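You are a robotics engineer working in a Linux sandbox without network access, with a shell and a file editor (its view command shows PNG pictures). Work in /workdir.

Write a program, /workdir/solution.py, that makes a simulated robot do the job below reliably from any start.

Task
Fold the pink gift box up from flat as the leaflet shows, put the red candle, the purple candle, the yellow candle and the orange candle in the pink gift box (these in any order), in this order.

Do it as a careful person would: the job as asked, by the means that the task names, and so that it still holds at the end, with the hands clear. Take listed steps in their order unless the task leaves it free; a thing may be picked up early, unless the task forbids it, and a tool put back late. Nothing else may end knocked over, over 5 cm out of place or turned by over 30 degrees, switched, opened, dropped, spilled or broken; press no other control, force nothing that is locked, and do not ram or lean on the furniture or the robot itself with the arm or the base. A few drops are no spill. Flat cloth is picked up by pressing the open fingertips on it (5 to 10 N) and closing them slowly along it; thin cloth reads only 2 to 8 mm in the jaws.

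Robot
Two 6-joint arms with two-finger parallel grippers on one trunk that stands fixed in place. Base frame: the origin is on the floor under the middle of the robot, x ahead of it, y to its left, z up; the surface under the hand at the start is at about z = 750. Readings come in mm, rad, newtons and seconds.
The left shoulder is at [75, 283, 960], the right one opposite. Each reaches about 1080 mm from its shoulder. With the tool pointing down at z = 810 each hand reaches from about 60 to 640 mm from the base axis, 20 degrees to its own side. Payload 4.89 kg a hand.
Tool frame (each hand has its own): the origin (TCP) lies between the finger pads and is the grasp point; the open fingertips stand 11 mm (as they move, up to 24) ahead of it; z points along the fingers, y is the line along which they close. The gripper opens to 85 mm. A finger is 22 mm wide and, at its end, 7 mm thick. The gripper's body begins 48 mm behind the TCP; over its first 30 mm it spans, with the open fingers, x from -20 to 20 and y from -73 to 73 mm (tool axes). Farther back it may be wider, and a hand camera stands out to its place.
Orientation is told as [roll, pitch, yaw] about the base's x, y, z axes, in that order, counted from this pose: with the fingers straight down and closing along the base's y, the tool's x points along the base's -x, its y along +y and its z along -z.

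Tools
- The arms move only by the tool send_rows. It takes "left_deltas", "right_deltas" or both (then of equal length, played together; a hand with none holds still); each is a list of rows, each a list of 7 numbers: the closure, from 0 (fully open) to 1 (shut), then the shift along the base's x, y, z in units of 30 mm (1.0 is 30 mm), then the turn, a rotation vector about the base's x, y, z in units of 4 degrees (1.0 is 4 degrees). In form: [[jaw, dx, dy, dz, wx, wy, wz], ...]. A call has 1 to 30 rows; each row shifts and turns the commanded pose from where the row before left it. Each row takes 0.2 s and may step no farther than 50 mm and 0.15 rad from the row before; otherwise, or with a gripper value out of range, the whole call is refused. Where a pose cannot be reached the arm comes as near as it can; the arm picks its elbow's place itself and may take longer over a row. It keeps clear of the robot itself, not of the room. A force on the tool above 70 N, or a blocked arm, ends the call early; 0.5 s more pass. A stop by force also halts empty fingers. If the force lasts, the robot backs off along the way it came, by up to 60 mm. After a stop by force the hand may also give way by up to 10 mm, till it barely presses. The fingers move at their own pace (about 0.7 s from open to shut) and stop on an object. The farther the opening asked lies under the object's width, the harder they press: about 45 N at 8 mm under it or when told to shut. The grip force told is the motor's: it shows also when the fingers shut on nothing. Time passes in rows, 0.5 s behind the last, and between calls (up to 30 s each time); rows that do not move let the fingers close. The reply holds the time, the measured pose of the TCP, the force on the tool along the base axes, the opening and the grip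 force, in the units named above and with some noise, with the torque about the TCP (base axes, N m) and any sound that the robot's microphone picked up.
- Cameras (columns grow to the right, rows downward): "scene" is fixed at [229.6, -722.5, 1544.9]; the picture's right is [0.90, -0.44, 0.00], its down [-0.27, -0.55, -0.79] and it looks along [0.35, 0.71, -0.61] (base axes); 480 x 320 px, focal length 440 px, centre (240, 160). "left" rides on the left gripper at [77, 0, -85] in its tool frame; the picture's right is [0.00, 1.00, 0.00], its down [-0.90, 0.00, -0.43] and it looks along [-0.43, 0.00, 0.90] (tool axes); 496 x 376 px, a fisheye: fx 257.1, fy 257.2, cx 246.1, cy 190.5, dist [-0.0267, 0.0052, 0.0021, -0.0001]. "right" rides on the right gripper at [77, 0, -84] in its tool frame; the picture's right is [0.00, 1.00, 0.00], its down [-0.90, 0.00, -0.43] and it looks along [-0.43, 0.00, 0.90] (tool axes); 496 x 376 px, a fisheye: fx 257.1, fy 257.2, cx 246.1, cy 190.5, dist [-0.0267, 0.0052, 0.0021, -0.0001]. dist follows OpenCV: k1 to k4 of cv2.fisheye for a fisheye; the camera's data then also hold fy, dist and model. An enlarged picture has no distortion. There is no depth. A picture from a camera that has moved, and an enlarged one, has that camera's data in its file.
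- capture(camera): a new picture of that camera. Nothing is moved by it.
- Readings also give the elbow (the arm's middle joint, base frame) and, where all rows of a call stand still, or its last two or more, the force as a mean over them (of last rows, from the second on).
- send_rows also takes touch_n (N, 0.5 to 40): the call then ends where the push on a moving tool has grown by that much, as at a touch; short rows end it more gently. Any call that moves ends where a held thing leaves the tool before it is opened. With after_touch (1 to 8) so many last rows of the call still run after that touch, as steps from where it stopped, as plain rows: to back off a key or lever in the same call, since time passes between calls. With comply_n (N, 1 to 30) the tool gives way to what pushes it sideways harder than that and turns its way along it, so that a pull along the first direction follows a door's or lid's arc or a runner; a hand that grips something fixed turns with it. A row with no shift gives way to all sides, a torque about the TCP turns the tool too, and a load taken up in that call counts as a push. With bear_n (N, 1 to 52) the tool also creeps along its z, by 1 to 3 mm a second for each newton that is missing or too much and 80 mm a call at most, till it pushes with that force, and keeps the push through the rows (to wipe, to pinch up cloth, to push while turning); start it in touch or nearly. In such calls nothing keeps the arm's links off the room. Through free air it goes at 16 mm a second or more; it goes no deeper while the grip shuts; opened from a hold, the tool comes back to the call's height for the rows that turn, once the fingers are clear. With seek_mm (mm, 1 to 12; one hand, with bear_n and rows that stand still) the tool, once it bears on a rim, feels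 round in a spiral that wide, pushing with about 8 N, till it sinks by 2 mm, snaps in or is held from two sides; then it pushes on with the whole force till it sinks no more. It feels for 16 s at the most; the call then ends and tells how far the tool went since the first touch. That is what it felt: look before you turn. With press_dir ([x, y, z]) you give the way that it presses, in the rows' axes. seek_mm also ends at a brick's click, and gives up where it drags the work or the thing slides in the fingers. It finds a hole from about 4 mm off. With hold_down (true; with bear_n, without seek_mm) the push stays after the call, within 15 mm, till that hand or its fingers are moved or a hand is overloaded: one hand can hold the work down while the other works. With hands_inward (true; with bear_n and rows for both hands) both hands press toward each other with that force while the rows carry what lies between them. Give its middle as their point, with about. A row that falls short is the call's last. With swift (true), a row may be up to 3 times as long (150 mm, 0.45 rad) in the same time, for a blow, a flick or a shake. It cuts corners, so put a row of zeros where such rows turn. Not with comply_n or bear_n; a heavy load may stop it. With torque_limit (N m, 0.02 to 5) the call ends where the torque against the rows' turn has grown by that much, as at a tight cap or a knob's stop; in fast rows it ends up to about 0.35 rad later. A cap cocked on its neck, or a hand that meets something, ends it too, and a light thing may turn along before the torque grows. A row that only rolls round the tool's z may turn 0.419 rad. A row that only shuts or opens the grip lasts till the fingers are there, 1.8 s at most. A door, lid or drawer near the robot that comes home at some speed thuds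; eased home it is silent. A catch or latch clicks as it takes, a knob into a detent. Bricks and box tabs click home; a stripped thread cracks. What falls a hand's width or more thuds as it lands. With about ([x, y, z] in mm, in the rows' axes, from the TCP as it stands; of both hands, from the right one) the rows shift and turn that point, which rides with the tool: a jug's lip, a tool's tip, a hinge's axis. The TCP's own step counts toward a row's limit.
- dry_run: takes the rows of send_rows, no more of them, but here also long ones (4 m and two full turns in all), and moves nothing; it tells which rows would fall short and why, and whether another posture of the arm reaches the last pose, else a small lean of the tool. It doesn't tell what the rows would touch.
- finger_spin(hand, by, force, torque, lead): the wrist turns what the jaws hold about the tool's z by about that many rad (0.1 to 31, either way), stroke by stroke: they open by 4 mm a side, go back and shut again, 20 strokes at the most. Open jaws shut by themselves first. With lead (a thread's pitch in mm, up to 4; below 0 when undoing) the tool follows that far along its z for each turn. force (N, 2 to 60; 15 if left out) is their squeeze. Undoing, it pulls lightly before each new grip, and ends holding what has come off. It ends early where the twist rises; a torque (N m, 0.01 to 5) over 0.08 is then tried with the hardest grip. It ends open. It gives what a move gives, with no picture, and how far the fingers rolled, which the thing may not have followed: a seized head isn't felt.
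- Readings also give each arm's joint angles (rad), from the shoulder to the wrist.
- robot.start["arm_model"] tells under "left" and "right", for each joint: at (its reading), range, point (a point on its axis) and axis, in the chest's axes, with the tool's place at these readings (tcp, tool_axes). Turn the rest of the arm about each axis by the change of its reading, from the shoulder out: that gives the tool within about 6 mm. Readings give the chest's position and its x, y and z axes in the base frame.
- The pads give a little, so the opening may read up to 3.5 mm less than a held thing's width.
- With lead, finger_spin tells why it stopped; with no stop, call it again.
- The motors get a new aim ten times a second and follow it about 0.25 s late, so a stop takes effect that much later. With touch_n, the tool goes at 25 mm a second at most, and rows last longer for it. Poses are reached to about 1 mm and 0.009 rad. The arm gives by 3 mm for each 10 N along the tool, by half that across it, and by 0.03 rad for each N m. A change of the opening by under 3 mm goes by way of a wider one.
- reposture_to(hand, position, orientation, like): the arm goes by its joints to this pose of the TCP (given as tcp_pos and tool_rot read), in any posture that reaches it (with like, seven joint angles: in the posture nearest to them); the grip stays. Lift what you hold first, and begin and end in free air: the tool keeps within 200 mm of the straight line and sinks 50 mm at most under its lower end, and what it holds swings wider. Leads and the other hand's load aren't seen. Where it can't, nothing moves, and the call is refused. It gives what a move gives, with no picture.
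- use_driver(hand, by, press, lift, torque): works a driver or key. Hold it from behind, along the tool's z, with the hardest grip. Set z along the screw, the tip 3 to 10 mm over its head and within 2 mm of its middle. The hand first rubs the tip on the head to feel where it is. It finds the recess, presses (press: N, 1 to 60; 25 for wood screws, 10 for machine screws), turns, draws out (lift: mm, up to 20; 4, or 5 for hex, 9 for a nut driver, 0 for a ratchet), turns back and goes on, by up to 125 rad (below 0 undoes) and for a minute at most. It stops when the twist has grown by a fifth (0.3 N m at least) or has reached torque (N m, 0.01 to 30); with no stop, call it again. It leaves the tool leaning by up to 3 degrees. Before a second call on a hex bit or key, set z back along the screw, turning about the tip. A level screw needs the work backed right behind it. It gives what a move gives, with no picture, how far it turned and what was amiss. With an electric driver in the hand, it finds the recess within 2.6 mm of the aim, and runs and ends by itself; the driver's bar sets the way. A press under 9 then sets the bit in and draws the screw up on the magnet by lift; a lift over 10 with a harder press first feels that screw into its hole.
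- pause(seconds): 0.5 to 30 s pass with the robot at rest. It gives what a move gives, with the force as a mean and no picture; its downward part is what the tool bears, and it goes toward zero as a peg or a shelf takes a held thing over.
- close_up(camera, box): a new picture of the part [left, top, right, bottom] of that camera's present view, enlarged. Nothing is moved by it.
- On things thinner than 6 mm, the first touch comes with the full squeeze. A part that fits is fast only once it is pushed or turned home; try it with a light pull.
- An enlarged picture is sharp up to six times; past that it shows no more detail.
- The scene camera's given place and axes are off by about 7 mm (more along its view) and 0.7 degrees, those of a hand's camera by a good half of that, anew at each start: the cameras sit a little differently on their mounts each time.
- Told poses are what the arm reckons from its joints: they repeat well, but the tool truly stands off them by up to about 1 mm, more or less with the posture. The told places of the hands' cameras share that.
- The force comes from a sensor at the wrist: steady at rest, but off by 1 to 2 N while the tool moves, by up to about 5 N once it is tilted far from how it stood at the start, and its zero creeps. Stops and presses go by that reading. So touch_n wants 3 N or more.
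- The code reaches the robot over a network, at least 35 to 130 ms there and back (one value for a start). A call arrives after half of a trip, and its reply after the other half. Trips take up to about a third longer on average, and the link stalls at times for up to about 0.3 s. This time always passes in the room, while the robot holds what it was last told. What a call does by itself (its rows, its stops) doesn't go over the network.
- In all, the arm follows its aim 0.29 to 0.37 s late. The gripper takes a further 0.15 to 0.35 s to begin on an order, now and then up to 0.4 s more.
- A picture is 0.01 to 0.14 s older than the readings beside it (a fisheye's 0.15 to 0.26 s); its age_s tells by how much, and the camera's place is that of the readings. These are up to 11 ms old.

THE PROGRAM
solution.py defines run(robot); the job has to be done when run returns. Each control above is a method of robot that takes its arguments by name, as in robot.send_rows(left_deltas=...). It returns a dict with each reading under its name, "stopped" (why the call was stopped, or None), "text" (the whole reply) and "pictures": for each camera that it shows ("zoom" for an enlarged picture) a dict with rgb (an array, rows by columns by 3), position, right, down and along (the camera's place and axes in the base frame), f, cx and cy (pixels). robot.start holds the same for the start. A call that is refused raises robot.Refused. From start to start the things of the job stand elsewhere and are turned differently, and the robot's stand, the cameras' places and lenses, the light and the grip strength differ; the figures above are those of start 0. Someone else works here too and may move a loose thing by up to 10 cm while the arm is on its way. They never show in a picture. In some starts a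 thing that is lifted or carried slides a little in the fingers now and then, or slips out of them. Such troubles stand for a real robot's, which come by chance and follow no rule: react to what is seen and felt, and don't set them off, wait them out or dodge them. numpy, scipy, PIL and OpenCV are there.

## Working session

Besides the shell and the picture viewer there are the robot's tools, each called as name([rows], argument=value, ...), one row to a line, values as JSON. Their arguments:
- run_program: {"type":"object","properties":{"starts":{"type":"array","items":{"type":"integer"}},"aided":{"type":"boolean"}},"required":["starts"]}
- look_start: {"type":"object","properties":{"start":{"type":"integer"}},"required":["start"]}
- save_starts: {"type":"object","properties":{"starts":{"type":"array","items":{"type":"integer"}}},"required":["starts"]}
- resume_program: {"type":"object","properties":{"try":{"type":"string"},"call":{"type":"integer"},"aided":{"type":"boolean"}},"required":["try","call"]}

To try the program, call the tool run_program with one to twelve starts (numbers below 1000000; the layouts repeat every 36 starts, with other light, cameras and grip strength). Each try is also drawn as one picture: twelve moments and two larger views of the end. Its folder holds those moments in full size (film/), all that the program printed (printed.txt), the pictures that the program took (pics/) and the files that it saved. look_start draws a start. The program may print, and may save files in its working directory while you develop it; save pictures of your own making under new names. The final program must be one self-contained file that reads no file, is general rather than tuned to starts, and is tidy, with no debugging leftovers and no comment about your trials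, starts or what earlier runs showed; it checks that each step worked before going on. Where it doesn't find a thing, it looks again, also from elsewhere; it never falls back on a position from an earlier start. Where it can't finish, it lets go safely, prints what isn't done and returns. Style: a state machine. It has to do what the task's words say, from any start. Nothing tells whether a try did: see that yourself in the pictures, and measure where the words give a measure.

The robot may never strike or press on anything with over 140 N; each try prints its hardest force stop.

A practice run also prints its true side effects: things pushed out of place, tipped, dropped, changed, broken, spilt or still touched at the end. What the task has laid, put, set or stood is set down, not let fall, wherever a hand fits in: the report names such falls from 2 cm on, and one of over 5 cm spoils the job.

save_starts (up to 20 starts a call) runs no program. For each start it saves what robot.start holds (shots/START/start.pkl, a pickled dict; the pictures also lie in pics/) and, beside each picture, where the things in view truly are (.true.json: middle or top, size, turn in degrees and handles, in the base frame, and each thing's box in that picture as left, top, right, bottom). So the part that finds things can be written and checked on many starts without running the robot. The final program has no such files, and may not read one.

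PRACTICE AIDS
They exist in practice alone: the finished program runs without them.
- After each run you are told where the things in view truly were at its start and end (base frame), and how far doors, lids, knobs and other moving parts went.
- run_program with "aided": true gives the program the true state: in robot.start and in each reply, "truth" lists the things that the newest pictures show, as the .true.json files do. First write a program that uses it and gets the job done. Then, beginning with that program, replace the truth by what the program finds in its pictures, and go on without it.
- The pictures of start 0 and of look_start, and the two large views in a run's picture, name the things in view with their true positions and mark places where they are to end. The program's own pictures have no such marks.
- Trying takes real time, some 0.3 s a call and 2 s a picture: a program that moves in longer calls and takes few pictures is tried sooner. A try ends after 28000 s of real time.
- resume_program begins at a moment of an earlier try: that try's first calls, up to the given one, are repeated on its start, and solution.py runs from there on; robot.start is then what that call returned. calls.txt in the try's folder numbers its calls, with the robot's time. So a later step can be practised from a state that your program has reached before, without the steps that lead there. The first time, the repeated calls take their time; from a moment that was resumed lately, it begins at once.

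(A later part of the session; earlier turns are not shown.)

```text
truly, at the end (base frame, mm): pink gift box middle [678.0, -400.0, 751.0], turned 171.0 degrees; red candle middle [623.0, -391.0, 772.0], turned 48.0 degrees; pink gift box inside top [678.0, -404.0, 753.0], turned 171.0 degrees; purple candle middle [734.0, -405.0, 772.0], turned -100.0 degrees; yellow candle middle [684.0, -368.0, 772.0], turned -169.0 degrees; orange candle middle [674.0, -431.0, 772.0], turned 92.0 degrees; green t-shirt middle [308.0, -766.0, 781.0], its own corners (two of the hem, then the upper outer ends) [[264.0, -770.0, 752.0], [313.0, -737.0, 751.0], [346.0, -683.0, 751.0], [300.0, -826.0, 751.0]], the middle of its top edge [367.0, -734.0, 769.0], 20% lying open; pink gift box right back ear middle [578.0, -423.0, 779.0], turned to 89.5 degrees (shut 90.0, open 0.0); pink gift box right wall top middle [584.0, -385.0, 805.0], turned to 90.1 degrees (shut 90.0, open 0.0); pink gift box right outer wall middle [581.0, -384.0, 778.0], turned to 89.4 degrees (shut 90.0, open 0.0); pink gift box right inner wall middle [588.0, -385.0, 778.0], turned to 89.1 degrees (shut 90.0, open 0.0)
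truly, parts that move: pink gift box right front ear turns from 90 (shut) to 0 (open) degrees: 0 at the start, -49.2 to 142.4 on the way, 89.6 at the end; pink gift box right inner wall turns from 90 (shut) to 0 (open) degrees: 0 at the start, 0 to 109 on the way, 89.1 at the end; pink gift box right wall top turns from 90 (shut) to 0 (open) degrees: 0 at the start, 0 to 99 on the way, 90.1 at the end; pink gift box right outer wall turns from 90 (shut) to 0 (open) degrees: 0 at the start, 0 to 90.5 on the way, 89.4 at the end; pink gift box left front ear turns from 90 (shut) to 0 (open) degrees: 0 at the start, -49.2 to 145.4 on the way, 89.6 at the end; pink gift box front wall turns from 90 (shut) to 0 (open) degrees: 0 at the start, 0 to 152 on the way, 89.6 at the end; pink gift box right back ear turns from 90 (shut) to 0 (open) degrees: 0 at the start, -29.6 to 142.7 on the way, 89.5 at the end; pink gift box left outer wall turns from 90 (shut) to 0 (open) degrees: 0 at the start, 0 to 90.2 on the way, 89.4 at the end
done

start 153: the program ran to its end; ended at 678 s after 260 calls; force stops 0; side effects: none; picture: runs/079_start153/film.png
truly, at the start (base frame, mm): pink gift box middle [640.0, 218.0, 751.0], turned -140.0 degrees; red candle middle [718.0, 435.0, 769.0], turned 179.0 degrees; pink gift box inside top [643.0, 215.0, 753.0], turned -140.0 degrees; purple candle middle [592.0, 433.0, 769.0], turned -50.0 degrees; yellow candle middle [586.0, -109.0, 769.0], turned 140.0 degrees; orange candle middle [794.0, -101.0, 769.0], turned -79.0 degrees; pink gift box front wall middle [581.0, 290.0, 751.0], turned to 0.0 degrees (shut 90.0, open 0.0); pink gift box left front ear middle [678.0, 368.0, 751.0], turned to 0.0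 degrees (shut 90.0, open 0.0); pink gift box right back ear middle [603.0, 68.0, 751.0], turned to 0.0 degrees (shut 90.0, open 0.0); pink gift box right inner wall middle [498.0, 101.0, 751.0], turned to 0.0 degrees (shut 90.0, open 0.0); pink gift box right wall top middle [521.0, 120.0, 751.0], turned to 0.0 degrees (shut 90.0, open 0.0); pink gift box right front ear middle [486.0, 210.0, 751.0], turned to 0.0 degrees (shut 90.0, open 0.0); pink gift box right outer wall middle [544.0, 139.0, 751.0], turned to 0.0 degrees (shut 90.0, open 0.0); pink gift box left outer wall middle [737.0, 298.0, 751.0], turned to 0.0 degrees (shut 90.0, open 0.0); pink gift box left wall top middle [760.0, 317.0, 751.0], turned to 0.0 degrees (shut 90.0, open 0.0); pink gift box left inner wall middle [782.0, 336.0, 751.0], turned to 0.0 degrees (shut 90.0, open 0.0)
truly, at the end (base frame, mm): pink gift box middle [623.0, 203.0, 751.0], turned -10.0 degrees; red candle middle [618.0, 171.0, 772.0], turned 164.0 degrees; pink gift box inside top [623.0, 207.0, 753.0], turned -10.0 degrees; purple candle middle [629.0, 230.0, 772.0], turned -51.0 degrees; yellow candle middle [568.0, 214.0, 772.0], turned 155.0 degrees; orange candle middle [681.0, 199.0, 772.0], turned -94.0 degrees; pink gift box left wall top middle [529.0, 220.0, 804.0], turned to 93.2 degrees (shut 90.0, open 0.0); pink gift box left outer wall middle [526.0, 220.0, 778.0], turned to 89.5 degrees (shut 90.0, open 0.0); pink gift box left inner wall middle [533.0, 219.0, 778.0], turned to 86.0 degrees (shut 90.0, open 0.0); pink gift box left back ear middle [536.0, 258.0, 779.0], turned to 89.5 degrees (shut 90.0, open 0.0); pink gift box front wall middle [611.0, 137.0, 778.0], turned to 89.2 degrees (shut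 90.0, open 0.0); pink gift box back wall middle [634.0, 271.0, 778.0], turned to 86.0 degrees (shut 90.0, open 0.0)
truly, parts that move: pink gift box front wall turns from 90 (shut) to 0 (open) degrees: 0 at the start, 0 to 151.3 on the way, 89.2 at the end; pink gift box left front ear turns from 90 (shut) to 0 (open) degrees: 0 at the start, -46.4 to 141.4 on the way, 89.6 at the end; pink gift box right back ear turns from 90 (shut) to 0 (open) degrees: 0 at the start, -27.9 to 140.4 on the way, 89.5 at the end; pink gift box right inner wall turns from 90 (shut) to 0 (open) degrees: 0 at the start, 0 to 108 on the way, 87.6 at the end; pink gift box right wall top turns from 90 (shut) to 0 (open) degrees: 0 at the start, 0 to 98.8 on the way, 91.6 at the end; pink gift box right front ear turns from 90 (shut) to 0 (open) degrees: 0 at the start, -46.4 to 146.4 on the way, 89.6 at the end; pink gift box right outer wall turns from 90 (shut) to 0 (open) degrees: 0 at the start, 0 to 90.3 on the way, 89.4 at the end; pink gift box left outer wall turns from 90 (shut) to 0 (open) degrees: 0 at the start, 0 to 90.1 on the way, 89.5 at the end
done

start 154: the program ran to its end; ended at 675 s after 258 calls; force stops 0; side effects: none; picture: runs/079_start154/film.png
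truly, at the start (base frame, mm): pink gift box middle [649.0, 156.0, 751.0], turned -62.0 degrees; red candle middle [525.0, 483.0, 769.0], turned 54.0 degrees; pink gift box inside top [653.0, 158.0, 753.0], turned -62.0 degrees; purple candle middle [673.0, 487.0, 769.0], turned 84.0 degrees; yellow candle middle [536.0, -81.0, 769.0], turned 150.0 degrees; orange candle middle [823.0, -35.0, 769.0], turned -127.0 degrees; pink gift box right front ear middle [626.0, 3.0, 751.0], turned to 0.0 degrees (shut 90.0, open 0.0); pink gift box left inner wall middle [564.0, 319.0, 751.0], turned to 0.0 degrees (shut 90.0, open 0.0); pink gift box left front ear middle [510.0, 224.0, 751.0], turned to 0.0 degrees (shut 90.0, open 0.0); pink gift box left wall top middle [577.0, 293.0, 751.0], turned to 0.0 degrees (shut 90.0, open 0.0); pink gift box front wall middle [567.0, 113.0, 751.0], turned to 0.0 degrees (shut 90.0, open 0.0); pink gift box right wall top middle [722.0, 19.0, 751.0], turned to 0.0 degrees (shut 90.0, open 0.0); pink gift box right inner wall middle [735.0, -7.0, 751.0], turned to 0.0 degrees (shut 90.0, open 0.0); pink gift box left outer wall middle [591.0, 267.0, 751.0], turned to 0.0 degrees (shut 90.0, open 0.0); pink gift box right outer wall middle [708.0, 46.0, 751.0], turned to 0.0 degrees (shut 90.0, open 0.0); green t-shirt middle [659.0, -324.0, 781.0], its own corners (two of the hem, then the upper outer ends) [[631.0, -358.0, 752.0], [642.0, -300.0, 751.0], [627.0, -238.0, 751.0], [696.0, -372.0, 751.0]], the middle of its top edge [679.0, -260.0, 769.0], 20% lying open
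truly, at the end (base frame, mm): pink gift box middle [643.0, 143.0, 751.0], turned -13.0 degrees; red candle middle [699.0, 132.0, 772.0], turned -36.0 degrees; pink gift box inside top [644.0, 147.0, 753.0], turned -13.0 degrees; purple candle middle [591.0, 157.0, 772.0], turned 156.0 degrees; yellow candle middle [636.0, 110.0, 772.0], turned 105.0 degrees; orange candle middle [652.0, 173.0, 772.0], turned 173.0 degrees; pink gift box left wall top middle [551.0, 164.0, 804.0], turned to 91.6 degrees (shut 90.0, open 0.0); pink gift box left outer wall middle [547.0, 165.0, 778.0], turned to 89.4 degrees (shut 90.0, open 0.0); pink gift box left inner wall middle [554.0, 164.0, 778.0], turned to 87.7 degrees (shut 90.0, open 0.0); pink gift box front wall middle [628.0, 78.0, 778.0], turned to 89.3 degrees (shut 90.0, open 0.0); pink gift box back wall middle [659.0, 209.0, 778.0], turned to 86.1 degrees (shut 90.0, open 0.0)
truly, parts that move: pink gift box right front ear turns from 90 (shut) to 0 (open) degrees: 0 at the start, -41 to 146.3 on the way, 89.6 at the end; pink gift box left inner wall turns from 90 (shut) to 0 (open) degrees: 0 at the start, 0 to 109.3 on the way, 87.7 at the end; pink gift box left front ear turns from 90 (shut) to 0 (open) degrees: 0 at the start, -41 to 144.5 on the way, 89.6 at the end; pink gift box left wall top turns from 90 (shut) to 0 (open) degrees: 0 at the start, 0 to 98.4 on the way, 91.6 at the end; pink gift box front wall turns from 90 (shut) to 0 (open) degrees: 0 at the start, 0 to 149.9 on the way, 89.3 at the end; pink gift box right wall top turns from 90 (shut) to 0 (open) degrees: 0 at the start, 0 to 99.1 on the way, 88.8 at the end; pink gift box right inner wall turns from 90 (shut) to 0 (open) degrees: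 0 at the start, 0 to 105 on the way, 90.4 at the end; pink gift box left outer wall turns from 90 (shut) to 0 (open) degrees: 0 at the start, 0 to 90.5 on the way, 89.4 at the end
done

start 155: the program ran to its end; ended at 686 s after 267 calls; force stops 0; side effects: none; picture: runs/079_start155/film.png
truly, at the start (base frame, mm): pink gift box middle [667.0, -354.0, 751.0], turned 54.0 degrees; red candle middle [873.0, -170.0, 769.0], turned 131.0 degrees; pink gift box inside top [663.0, -352.0, 753.0], turned 54.0 degrees; purple candle middle [924.0, -265.0, 769.0], turned -32.0 degrees; yellow candle middle [449.0, -502.0, 769.0], turned -9.0 degrees; orange candle middle [500.0, -633.0, 769.0], turned 72.0 degrees; green t-shirt middle [308.0, -766.0, 781.0], its own corners (two of the hem, then the upper outer ends) [[264.0, -770.0, 752.0], [313.0, -737.0, 751.0], [346.0, -683.0, 751.0], [300.0, -826.0, 751.0]], the middle of its top edge [367.0, -734.0, 769.0], 20% lying open; pink gift box right back ear middle [666.0, -200.0, 751.0], turned to 0.0 degrees (shut 90.0, open 0.0); pink gift box left inner wall middle [557.0, -503.0, 751.0], turned to 0.0 degrees (shut 90.0, open 0.0); pink gift box back wall middle [592.0, -299.0, 751.0], turned to 0.0 degrees (shut 90.0, open 0.0); pink gift box left wall top middle [575.0, -479.0, 751.0], turned to 0.0 degrees (shut 90.0, open 0.0); pink gift box left back ear middle [519.0, -400.0, 751.0], turned to 0.0 degrees (shut 90.0, open 0.0); pink gift box left outer wall middle [592.0, -455.0, 751.0], turned to 0.0 degrees (shut 90.0, open 0.0); pink gift box left front ear middle [667.0, -509.0, 751.0], turned to 0.0 degrees (shut 90.0, open 0.0); pink gift box right outer wall middle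 [741.0, -254.0, 751.0], turned to 0.0 degrees (shut 90.0, open 0.0); pink gift box right wall top middle [758.0, -230.0, 751.0], turned to 0.0 degrees (shut 90.0, open 0.0)
truly, at the end (base frame, mm): pink gift box middle [665.0, -348.0, 751.0], turned 4.0 degrees; red candle middle [609.0, -352.0, 772.0], turned 71.0 degrees; pink gift box inside top [665.0, -344.0, 753.0], turned 4.0 degrees; purple candle middle [669.0, -379.0, 772.0], turned 41.0 degrees; yellow candle middle [662.0, -317.0, 772.0], turned 81.0 degrees; orange candle middle [721.0, -345.0, 772.0], turned 117.0 degrees; green t-shirt middle [308.0, -766.0, 781.0], its own corners (two of the hem, then the upper outer ends) [[264.0, -770.0, 752.0], [313.0, -737.0, 751.0], [346.0, -683.0, 751.0], [300.0, -826.0, 751.0]], the middle of its top edge [367.0, -734.0, 769.0], 20% lying open; pink gift box left front ear middle [573.0, -393.0, 779.0], turned to 89.5 degrees (shut 90.0, open 0.0); pink gift box left wall top middle [570.0, -354.0, 804.0], turned to 91.2 degrees (shut 90.0, open 0.0); pink gift box left outer wall middle [567.0, -355.0, 778.0], turned to 89.4 degrees (shut 90.0, open 0.0)
truly, parts that move: pink gift box right back ear turns from 90 (shut) to 0 (open) degrees: 0 at the start, -44.1 to 145.9 on the way, 89.6 at the end; pink gift box left inner wall turns from 90 (shut) to 0 (open) degrees: 0 at the start, 0 to 107.9 on the way, 88 at the end; pink gift box back wall turns from 90 (shut) to 0 (open) degrees: 0 at the start, 0 to 150.7 on the way, 89.2 at the end; pink gift box left wall top turns from 90 (shut) to 0 (open) degrees: 0 at the start, 0 to 98.9 on the way, 91.2 at the end; pink gift box left back ear turns from 90 (shut) to 0 (open) degrees: 0 at the start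, -44.1 to 145.3 on the way, 89.6 at the end; pink gift box left outer wall turns from 90 (shut) to 0 (open) degrees: 0 at the start, 0 to 90.5 on the way, 89.4 at the end; pink gift box left front ear turns from 90 (shut) to 0 (open) degrees: 0 at the start, -28.6 to 140.2 on the way, 89.5 at the end; pink gift box right outer wall turns from 90 (shut) to 0 (open) degrees: 0 at the start, 0 to 90.2 on the way, 89.4 at the end
done

start 156: the program ran to its end; ended at 671 s after 273 calls; force stops 0; side effects: none; picture: runs/079_start156/film.png
truly, at the start (base frame, mm): pink gift box middle [777.0, -337.0, 751.0], turned 81.0 degrees; red candle middle [885.0, -87.0, 769.0], turned -48.0 degrees; pink gift box inside top [773.0, -336.0, 753.0], turned 81.0 degrees; purple candle middle [929.0, -156.0, 769.0], turned -92.0 degrees; yellow candle middle [549.0, -329.0, 769.0], turned -21.0 degrees; orange candle middle [609.0, -530.0, 769.0], turned -28.0 degrees; green t-shirt middle [379.0, -695.0, 781.0], its own corners (two of the hem, then the upper outer ends) [[335.0, -699.0, 752.0], [384.0, -666.0, 751.0], [416.0, -612.0, 751.0], [370.0, -755.0, 751.0]], the middle of its top edge [438.0, -664.0, 769.0], 20% lying open; pink gift box left back ear middle [666.0, -445.0, 751.0], turned to 0.0 degrees (shut 90.0, open 0.0); pink gift box back wall middle [685.0, -322.0, 751.0], turned to 0.0 degrees (shut 90.0, open 0.0); pink gift box left inner wall middle [747.0, -519.0, 751.0], turned to 0.0 degrees (shut 90.0, open 0.0); pink gift box left wall top middle [752.0, -490.0, 751.0], turned to 0.0 degrees (shut 90.0, open 0.0); pink gift box left outer wall middle [757.0, -460.0, 751.0], turned to 0.0 degrees (shut 90.0, open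 0.0); pink gift box right back ear middle [707.0, -199.0, 751.0], turned to 0.0 degrees (shut 90.0, open 0.0)
truly, at the end (base frame, mm): pink gift box middle [735.0, -343.0, 751.0], turned -18.0 degrees; red candle middle [682.0, -328.0, 772.0], turned -78.0 degrees; pink gift box inside top [736.0, -339.0, 753.0], turned -18.0 degrees; purple candle middle [788.0, -362.0, 772.0], turned -102.0 degrees; yellow candle middle [745.0, -315.0, 772.0], turned 24.0 degrees; orange candle middle [726.0, -375.0, 772.0], turned 47.0 degrees; green t-shirt middle [379.0, -695.0, 781.0], its own corners (two of the hem, then the upper outer ends) [[335.0, -699.0, 752.0], [384.0, -666.0, 751.0], [416.0, -612.0, 751.0], [370.0, -755.0, 751.0]], the middle of its top edge [438.0, -664.0, 769.0], 20% lying open
truly, parts that move: pink gift box left back ear turns from 90 (shut) to 0 (open) degrees: 0 at the start, -46.8 to 141.7 on the way, 89.6 at the end; pink gift box back wall turns from 90 (shut) to 0 (open) degrees: 0 at the start, 0 to 151.4 on the way, 89.3 at the end; pink gift box left inner wall turns from 90 (shut) to 0 (open) degrees: 0 at the start, 0 to 107.7 on the way, 91.5 at the end; pink gift box left wall top turns from 90 (shut) to 0 (open) degrees: 0 at the start, 0 to 97.9 on the way, 87.7 at the end; pink gift box left outer wall turns from 90 (shut) to 0 (open) degrees: 0 at the start, 0 to 89.9 on the way, 89.4 at the end; pink gift box right back ear turns from 90 (shut) to 0 (open) degrees: 0 at the start, -46.8 to 142.5 on the way, 89.6 at the end; pink gift box right outer wall turns from 90 (shut) to 0 (open) degrees: 0 at the start, 0 to 90.4 on the way, 89.4 at the end; pink gift box front wall turns from 90 (shut) to 0 (open) degrees: 0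 at the start, 0 to 146.8 on the way, 86 at the end
done

start 180: the program ran to its end; ended at 835 s after 294 calls; force stops 0; side effects: none; picture: runs/079_start180/film.png
truly, at the start (base frame, mm): pink gift box middle [643.0, 216.0, 751.0], turned -74.0 degrees; red candle middle [525.0, 426.0, 769.0], turned -64.0 degrees; pink gift box inside top [647.0, 217.0, 753.0], turned -74.0 degrees; purple candle middle [805.0, 287.0, 769.0], turned 154.0 degrees; yellow candle middle [737.0, -83.0, 769.0], turned -169.0 degrees; orange candle middle [649.0, -91.0, 769.0], turned 158.0 degrees; pink gift box left wall top middle [600.0, 365.0, 751.0], turned to 0.0 degrees (shut 90.0, open 0.0); pink gift box left outer wall middle [608.0, 336.0, 751.0], turned to 0.0 degrees (shut 90.0, open 0.0); pink gift box left inner wall middle [592.0, 393.0, 751.0], turned to 0.0 degrees (shut 90.0, open 0.0); pink gift box left front ear middle [520.0, 310.0, 751.0], turned to 0.0 degrees (shut 90.0, open 0.0); pink gift box right front ear middle [589.0, 71.0, 751.0], turned to 0.0 degrees (shut 90.0, open 0.0); pink gift box left back ear middle [697.0, 361.0, 751.0], turned to 0.0 degrees (shut 90.0, open 0.0); pink gift box right inner wall middle [694.0, 39.0, 751.0], turned to 0.0 degrees (shut 90.0, open 0.0); pink gift box right wall top middle [686.0, 67.0, 751.0], turned to 0.0 degrees (shut 90.0, open 0.0); pink gift box right outer wall middle [678.0, 96.0, 751.0], turned to 0.0 degrees (shut 90.0, open 0.0); pink gift box front wall middle [553.0, 190.0, 751.0], turned to 0.0 degrees (shut 90.0, open 0.0)
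truly, at the end (base frame, mm): pink gift box middle [605.0, 199.0, 751.0], turned -134.0 degrees; red candle middle [581.0, 222.0, 772.0], turned -49.0 degrees; pink gift box inside top [608.0, 196.0, 753.0], turned -134.0 degrees; purple candle middle [564.0, 159.0, 772.0], turned 151.0 degrees; yellow candle middle [642.0, 241.0, 772.0], turned -94.0 degrees; orange candle middle [626.0, 179.0, 772.0], turned 174.0 degrees; pink gift box right wall top middle [539.0, 131.0, 805.0], turned to 86.9 degrees (shut 90.0, open 0.0); pink gift box right outer wall middle [536.0, 128.0, 778.0], turned to 89.4 degrees (shut 90.0, open 0.0); pink gift box right inner wall middle [541.0, 133.0, 779.0], turned to 92.4 degrees (shut 90.0, open 0.0); pink gift box front wall middle [557.0, 245.0, 778.0], turned to 89.1 degrees (shut 90.0, open 0.0); pink gift box back wall middle [654.0, 151.0, 778.0], turned to 86.1 degrees (shut 90.0, open 0.0); pink gift box left wall top middle [671.0, 267.0, 805.0], turned to 88.5 degrees (shut 90.0, open 0.0); pink gift box left inner wall middle [669.0, 264.0, 779.0], turned to 90.7 degrees (shut 90.0, open 0.0); pink gift box left outer wall middle [674.0, 270.0, 778.0], turned to 89.4 degrees (shut 90.0, open 0.0)
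truly, parts that move: pink gift box left wall top turns from 90 (shut) to 0 (open) degrees: 0 at the start, 0 to 99.2 on the way, 88.5 at the end; pink gift box left outer wall turns from 90 (shut) to 0 (open) degrees: 0 at the start, 0 to 90.5 on the way, 89.4 at the end; pink gift box left inner wall turns from 90 (shut) to 0 (open) degrees: 0 at the start, 0 to 108 on the way, 90.7 at the end; pink gift box left front ear turns from 90 (shut) to 0 (open) degrees: 0 at the start, -46.3 to 146.2 on the way, 89.6 at the end; pink gift box right front ear turns from 90 (shut) to 0 (open) degrees: 0 at the start, -46.3 to 143.3 on the way, 89.6 at the end; pink gift box left back ear turns from 90 (shut) to 0 (open) degrees: 0 at the start, -27.9 to 141.8 on the way, 89.5 at the end; pink gift box right inner wall turns from 90 (shut) to 0 (open) degrees: 0 at the start, 0 to 107.3 on the way, 92.4 at the end; pink gift box right wall top turns from 90 (shut) to 0 (open) degrees: 0 at the start, 0 to 98.9 on the way, 86.9 at the end
done
```

```bash
cd /workdir; cmp solution.py dev/final_v4.py && echo same; wc -l solution.py; ls runs | tail -20; cat /tmp/m.py; python /tmp/m.py 079; ls -la /tmp/a.png
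```

```text
same
1797 solution.py
076_start140
076_start141
076_start142
076_start143
076_start144
076_start145
077_start144
078_start144
079_start146
079_start147
079_start148
079_start149
079_start150
079_start151
079_start152
079_start153
079_start154
079_start155
079_start156
079_start180
exec(open('/workdir/dev/common.py').read())
ims=[]
for r in sorted(glob.glob('/workdir/runs/%s_*'%sys.argv[1])):
    f=sorted(glob.glob(r+'/pics/*.png'))[-1]; im=cv2.imread(f)[...,::-1][0:250,110:390].copy()
    cv2.putText(im,r[-3:],(3,14),0,.5,(0,0,255),2); ims.append(im)
save(ims,4)
-rw-r--r-- 1 agent agent 1232727 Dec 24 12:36 /tmp/a.png
```

```bash
cd /workdir; grep -n -i -E "truth|open\(|np\.load|pickle|imwrite|imread|start [0-9]|trial|debug|earlier run" solution.py; grep -n "print(" solution.py; head -40 solution.py
```

```text
258:    def footprint(self):
269:        return np.array([(u, v, 0) for low, high in self.footprint()
787:                   for low, high in box.footprint()], 0).min(-2)
1284:                print("setback in %s: %s" % (state.__name__, trouble))
1670:            print("the tabs of an end wall do not click into their slots")
1789:            print("the hands could not be taken back:", trouble)
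1793:        print("not done: " + "; ".join(undone) if undone else "done")
"""Fold the pink gift box from flat and put the four candles into it.

One hand, the holder, pins the box to the table while the other, the worker,
folds it.  Lengths are in mm, angles in degrees, forces in N.  The box's frame
has u along the long walls, v across them and z up from the table.
"""
from collections import namedtuple
from itertools import product

import cv2
import numpy as np
from scipy.optimize import least_squares
from scipy.spatial.transform import Rotation

TABLE = 750.0
X, Y, Z = np.eye(3)
HANDS = ("left", "right")
SIGNS = (1, -1)

# The blank, measured between the middles of its creases.
CARD = 2.8
HALF_U, HALF_V = 98.3, 66.5
WALL, EAR_U = 53.4, 95.0
FLAP = 111.2
EAR_OUTLINE = ((0, 1.5), (58, 1.5), (62, 5), (62, 35.5), (37, 49), (0, 51.5))

CANDLES = ("red", "purple", "yellow", "orange")
CANDLE_R, CANDLE_H = 24.0, 39.0
DESK_WIDTH = 740.0
LEAFLET_WIDTH, LEAFLET_LENGTH, LEAFLET_LEAN = 420.0, 297.0, 30.0


class Setback(Exception):
    """A step went wrong in a way that a fresh look and a new try may mend."""


# ------------------------------------------------------------------ geometry

def cos(deg):
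    return np.cos(np.radians(deg))
```

View /tmp/a.png

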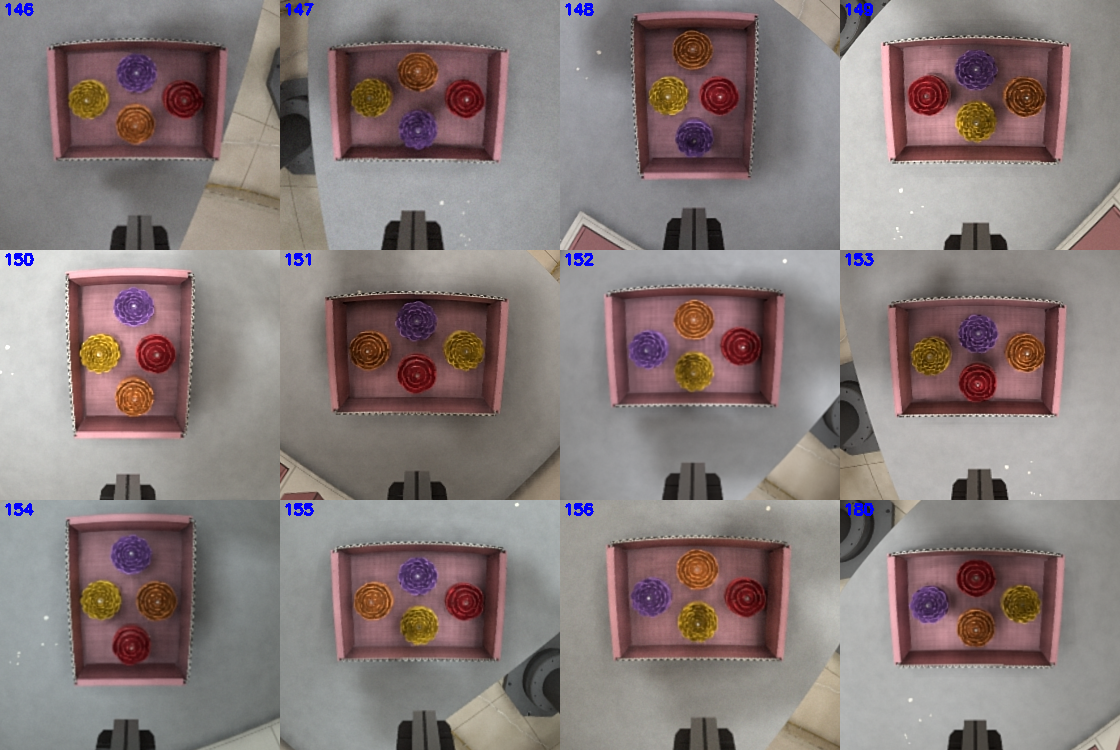

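```bash
cd /workdir; for d in runs/079_*; do echo "$d: $(cat $d/printed.txt | tr '\n' '|')"; done; ls runs/079_start146; ls runs | head -150 | tr '\n' ' '
```

```text
runs/079_start146: done|
runs/079_start147: setback in pack: the orange candle is gone|done|
runs/079_start148: done|
runs/079_start149: done|
runs/079_start150: done|
runs/079_start151: done|
runs/079_start152: done|
runs/079_start153: done|
runs/079_start154: done|
runs/079_start155: done|
runs/079_start156: done|
runs/079_start180: done|
calls.txt
film
film.png
pics
printed.txt
solution.py
003_start6 004_start6 005_start6 006_start6 007_start6 008_start6 009_start11 010_start11 011_start22 012_start3 013_start3 014_start3 015_start3 016_start3 017_start3 018_start3 019_start3 020_start3 021_start3 022_start3 023_start3 024_start3 025_start3 026_start3 027_start3 028_start3 029_start3 030_start3 031_start3 032_start3 033_start3 034_start3 035_start3 036_start3 037_start15 037_start16 037_start34 037_start6 038_start1 038_start2 038_start22 038_start3 039_start3 040_start3 041_start1 041_start14 041_start2 041_start22 041_start33 041_start6 042_start1 042_start14 042_start2 042_start22 042_start33 042_start6 043_start22 044_start22 045_start14 045_start15 045_start17 045_start18 045_start34 045_start9 046_start36 046_start40 046_start41 046_start43 046_start44 046_start46 046_start48 046_start49 046_start50 046_start55 046_start56 046_start57 047_start55 048_start55 049_start55 050_start55 051_start55 052_start55 053_start55 054_start59 054_start60 054_start61 054_start62 054_start63 054_start64 054_start65 054_start66 054_start67 054_start68 054_start71 054_start91 055_start59 056_start62 057_start55 058_start100 058_start101 058_start102 058_start103 058_start104 058_start105 058_start106 058_start107 058_start108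 058_start109 058_start110 058_start111 059_start110 059_start111 060_start110 061_start110 062_start111 063_start110 064_start110 065_start110 066_start110 067_start111 068_start111 069_start112 069_start113 069_start114 069_start115 069_start116 069_start117 069_start118 069_start119 069_start120 069_start121 069_start122 069_start123 075_start124 075_start125 075_start126 075_start127 075_start128 075_start129 075_start130 075_start131 075_start132 075_start133 075_start134 075_start135 076_start118 076_start120 076_start136 076_start137 076_start138 
```

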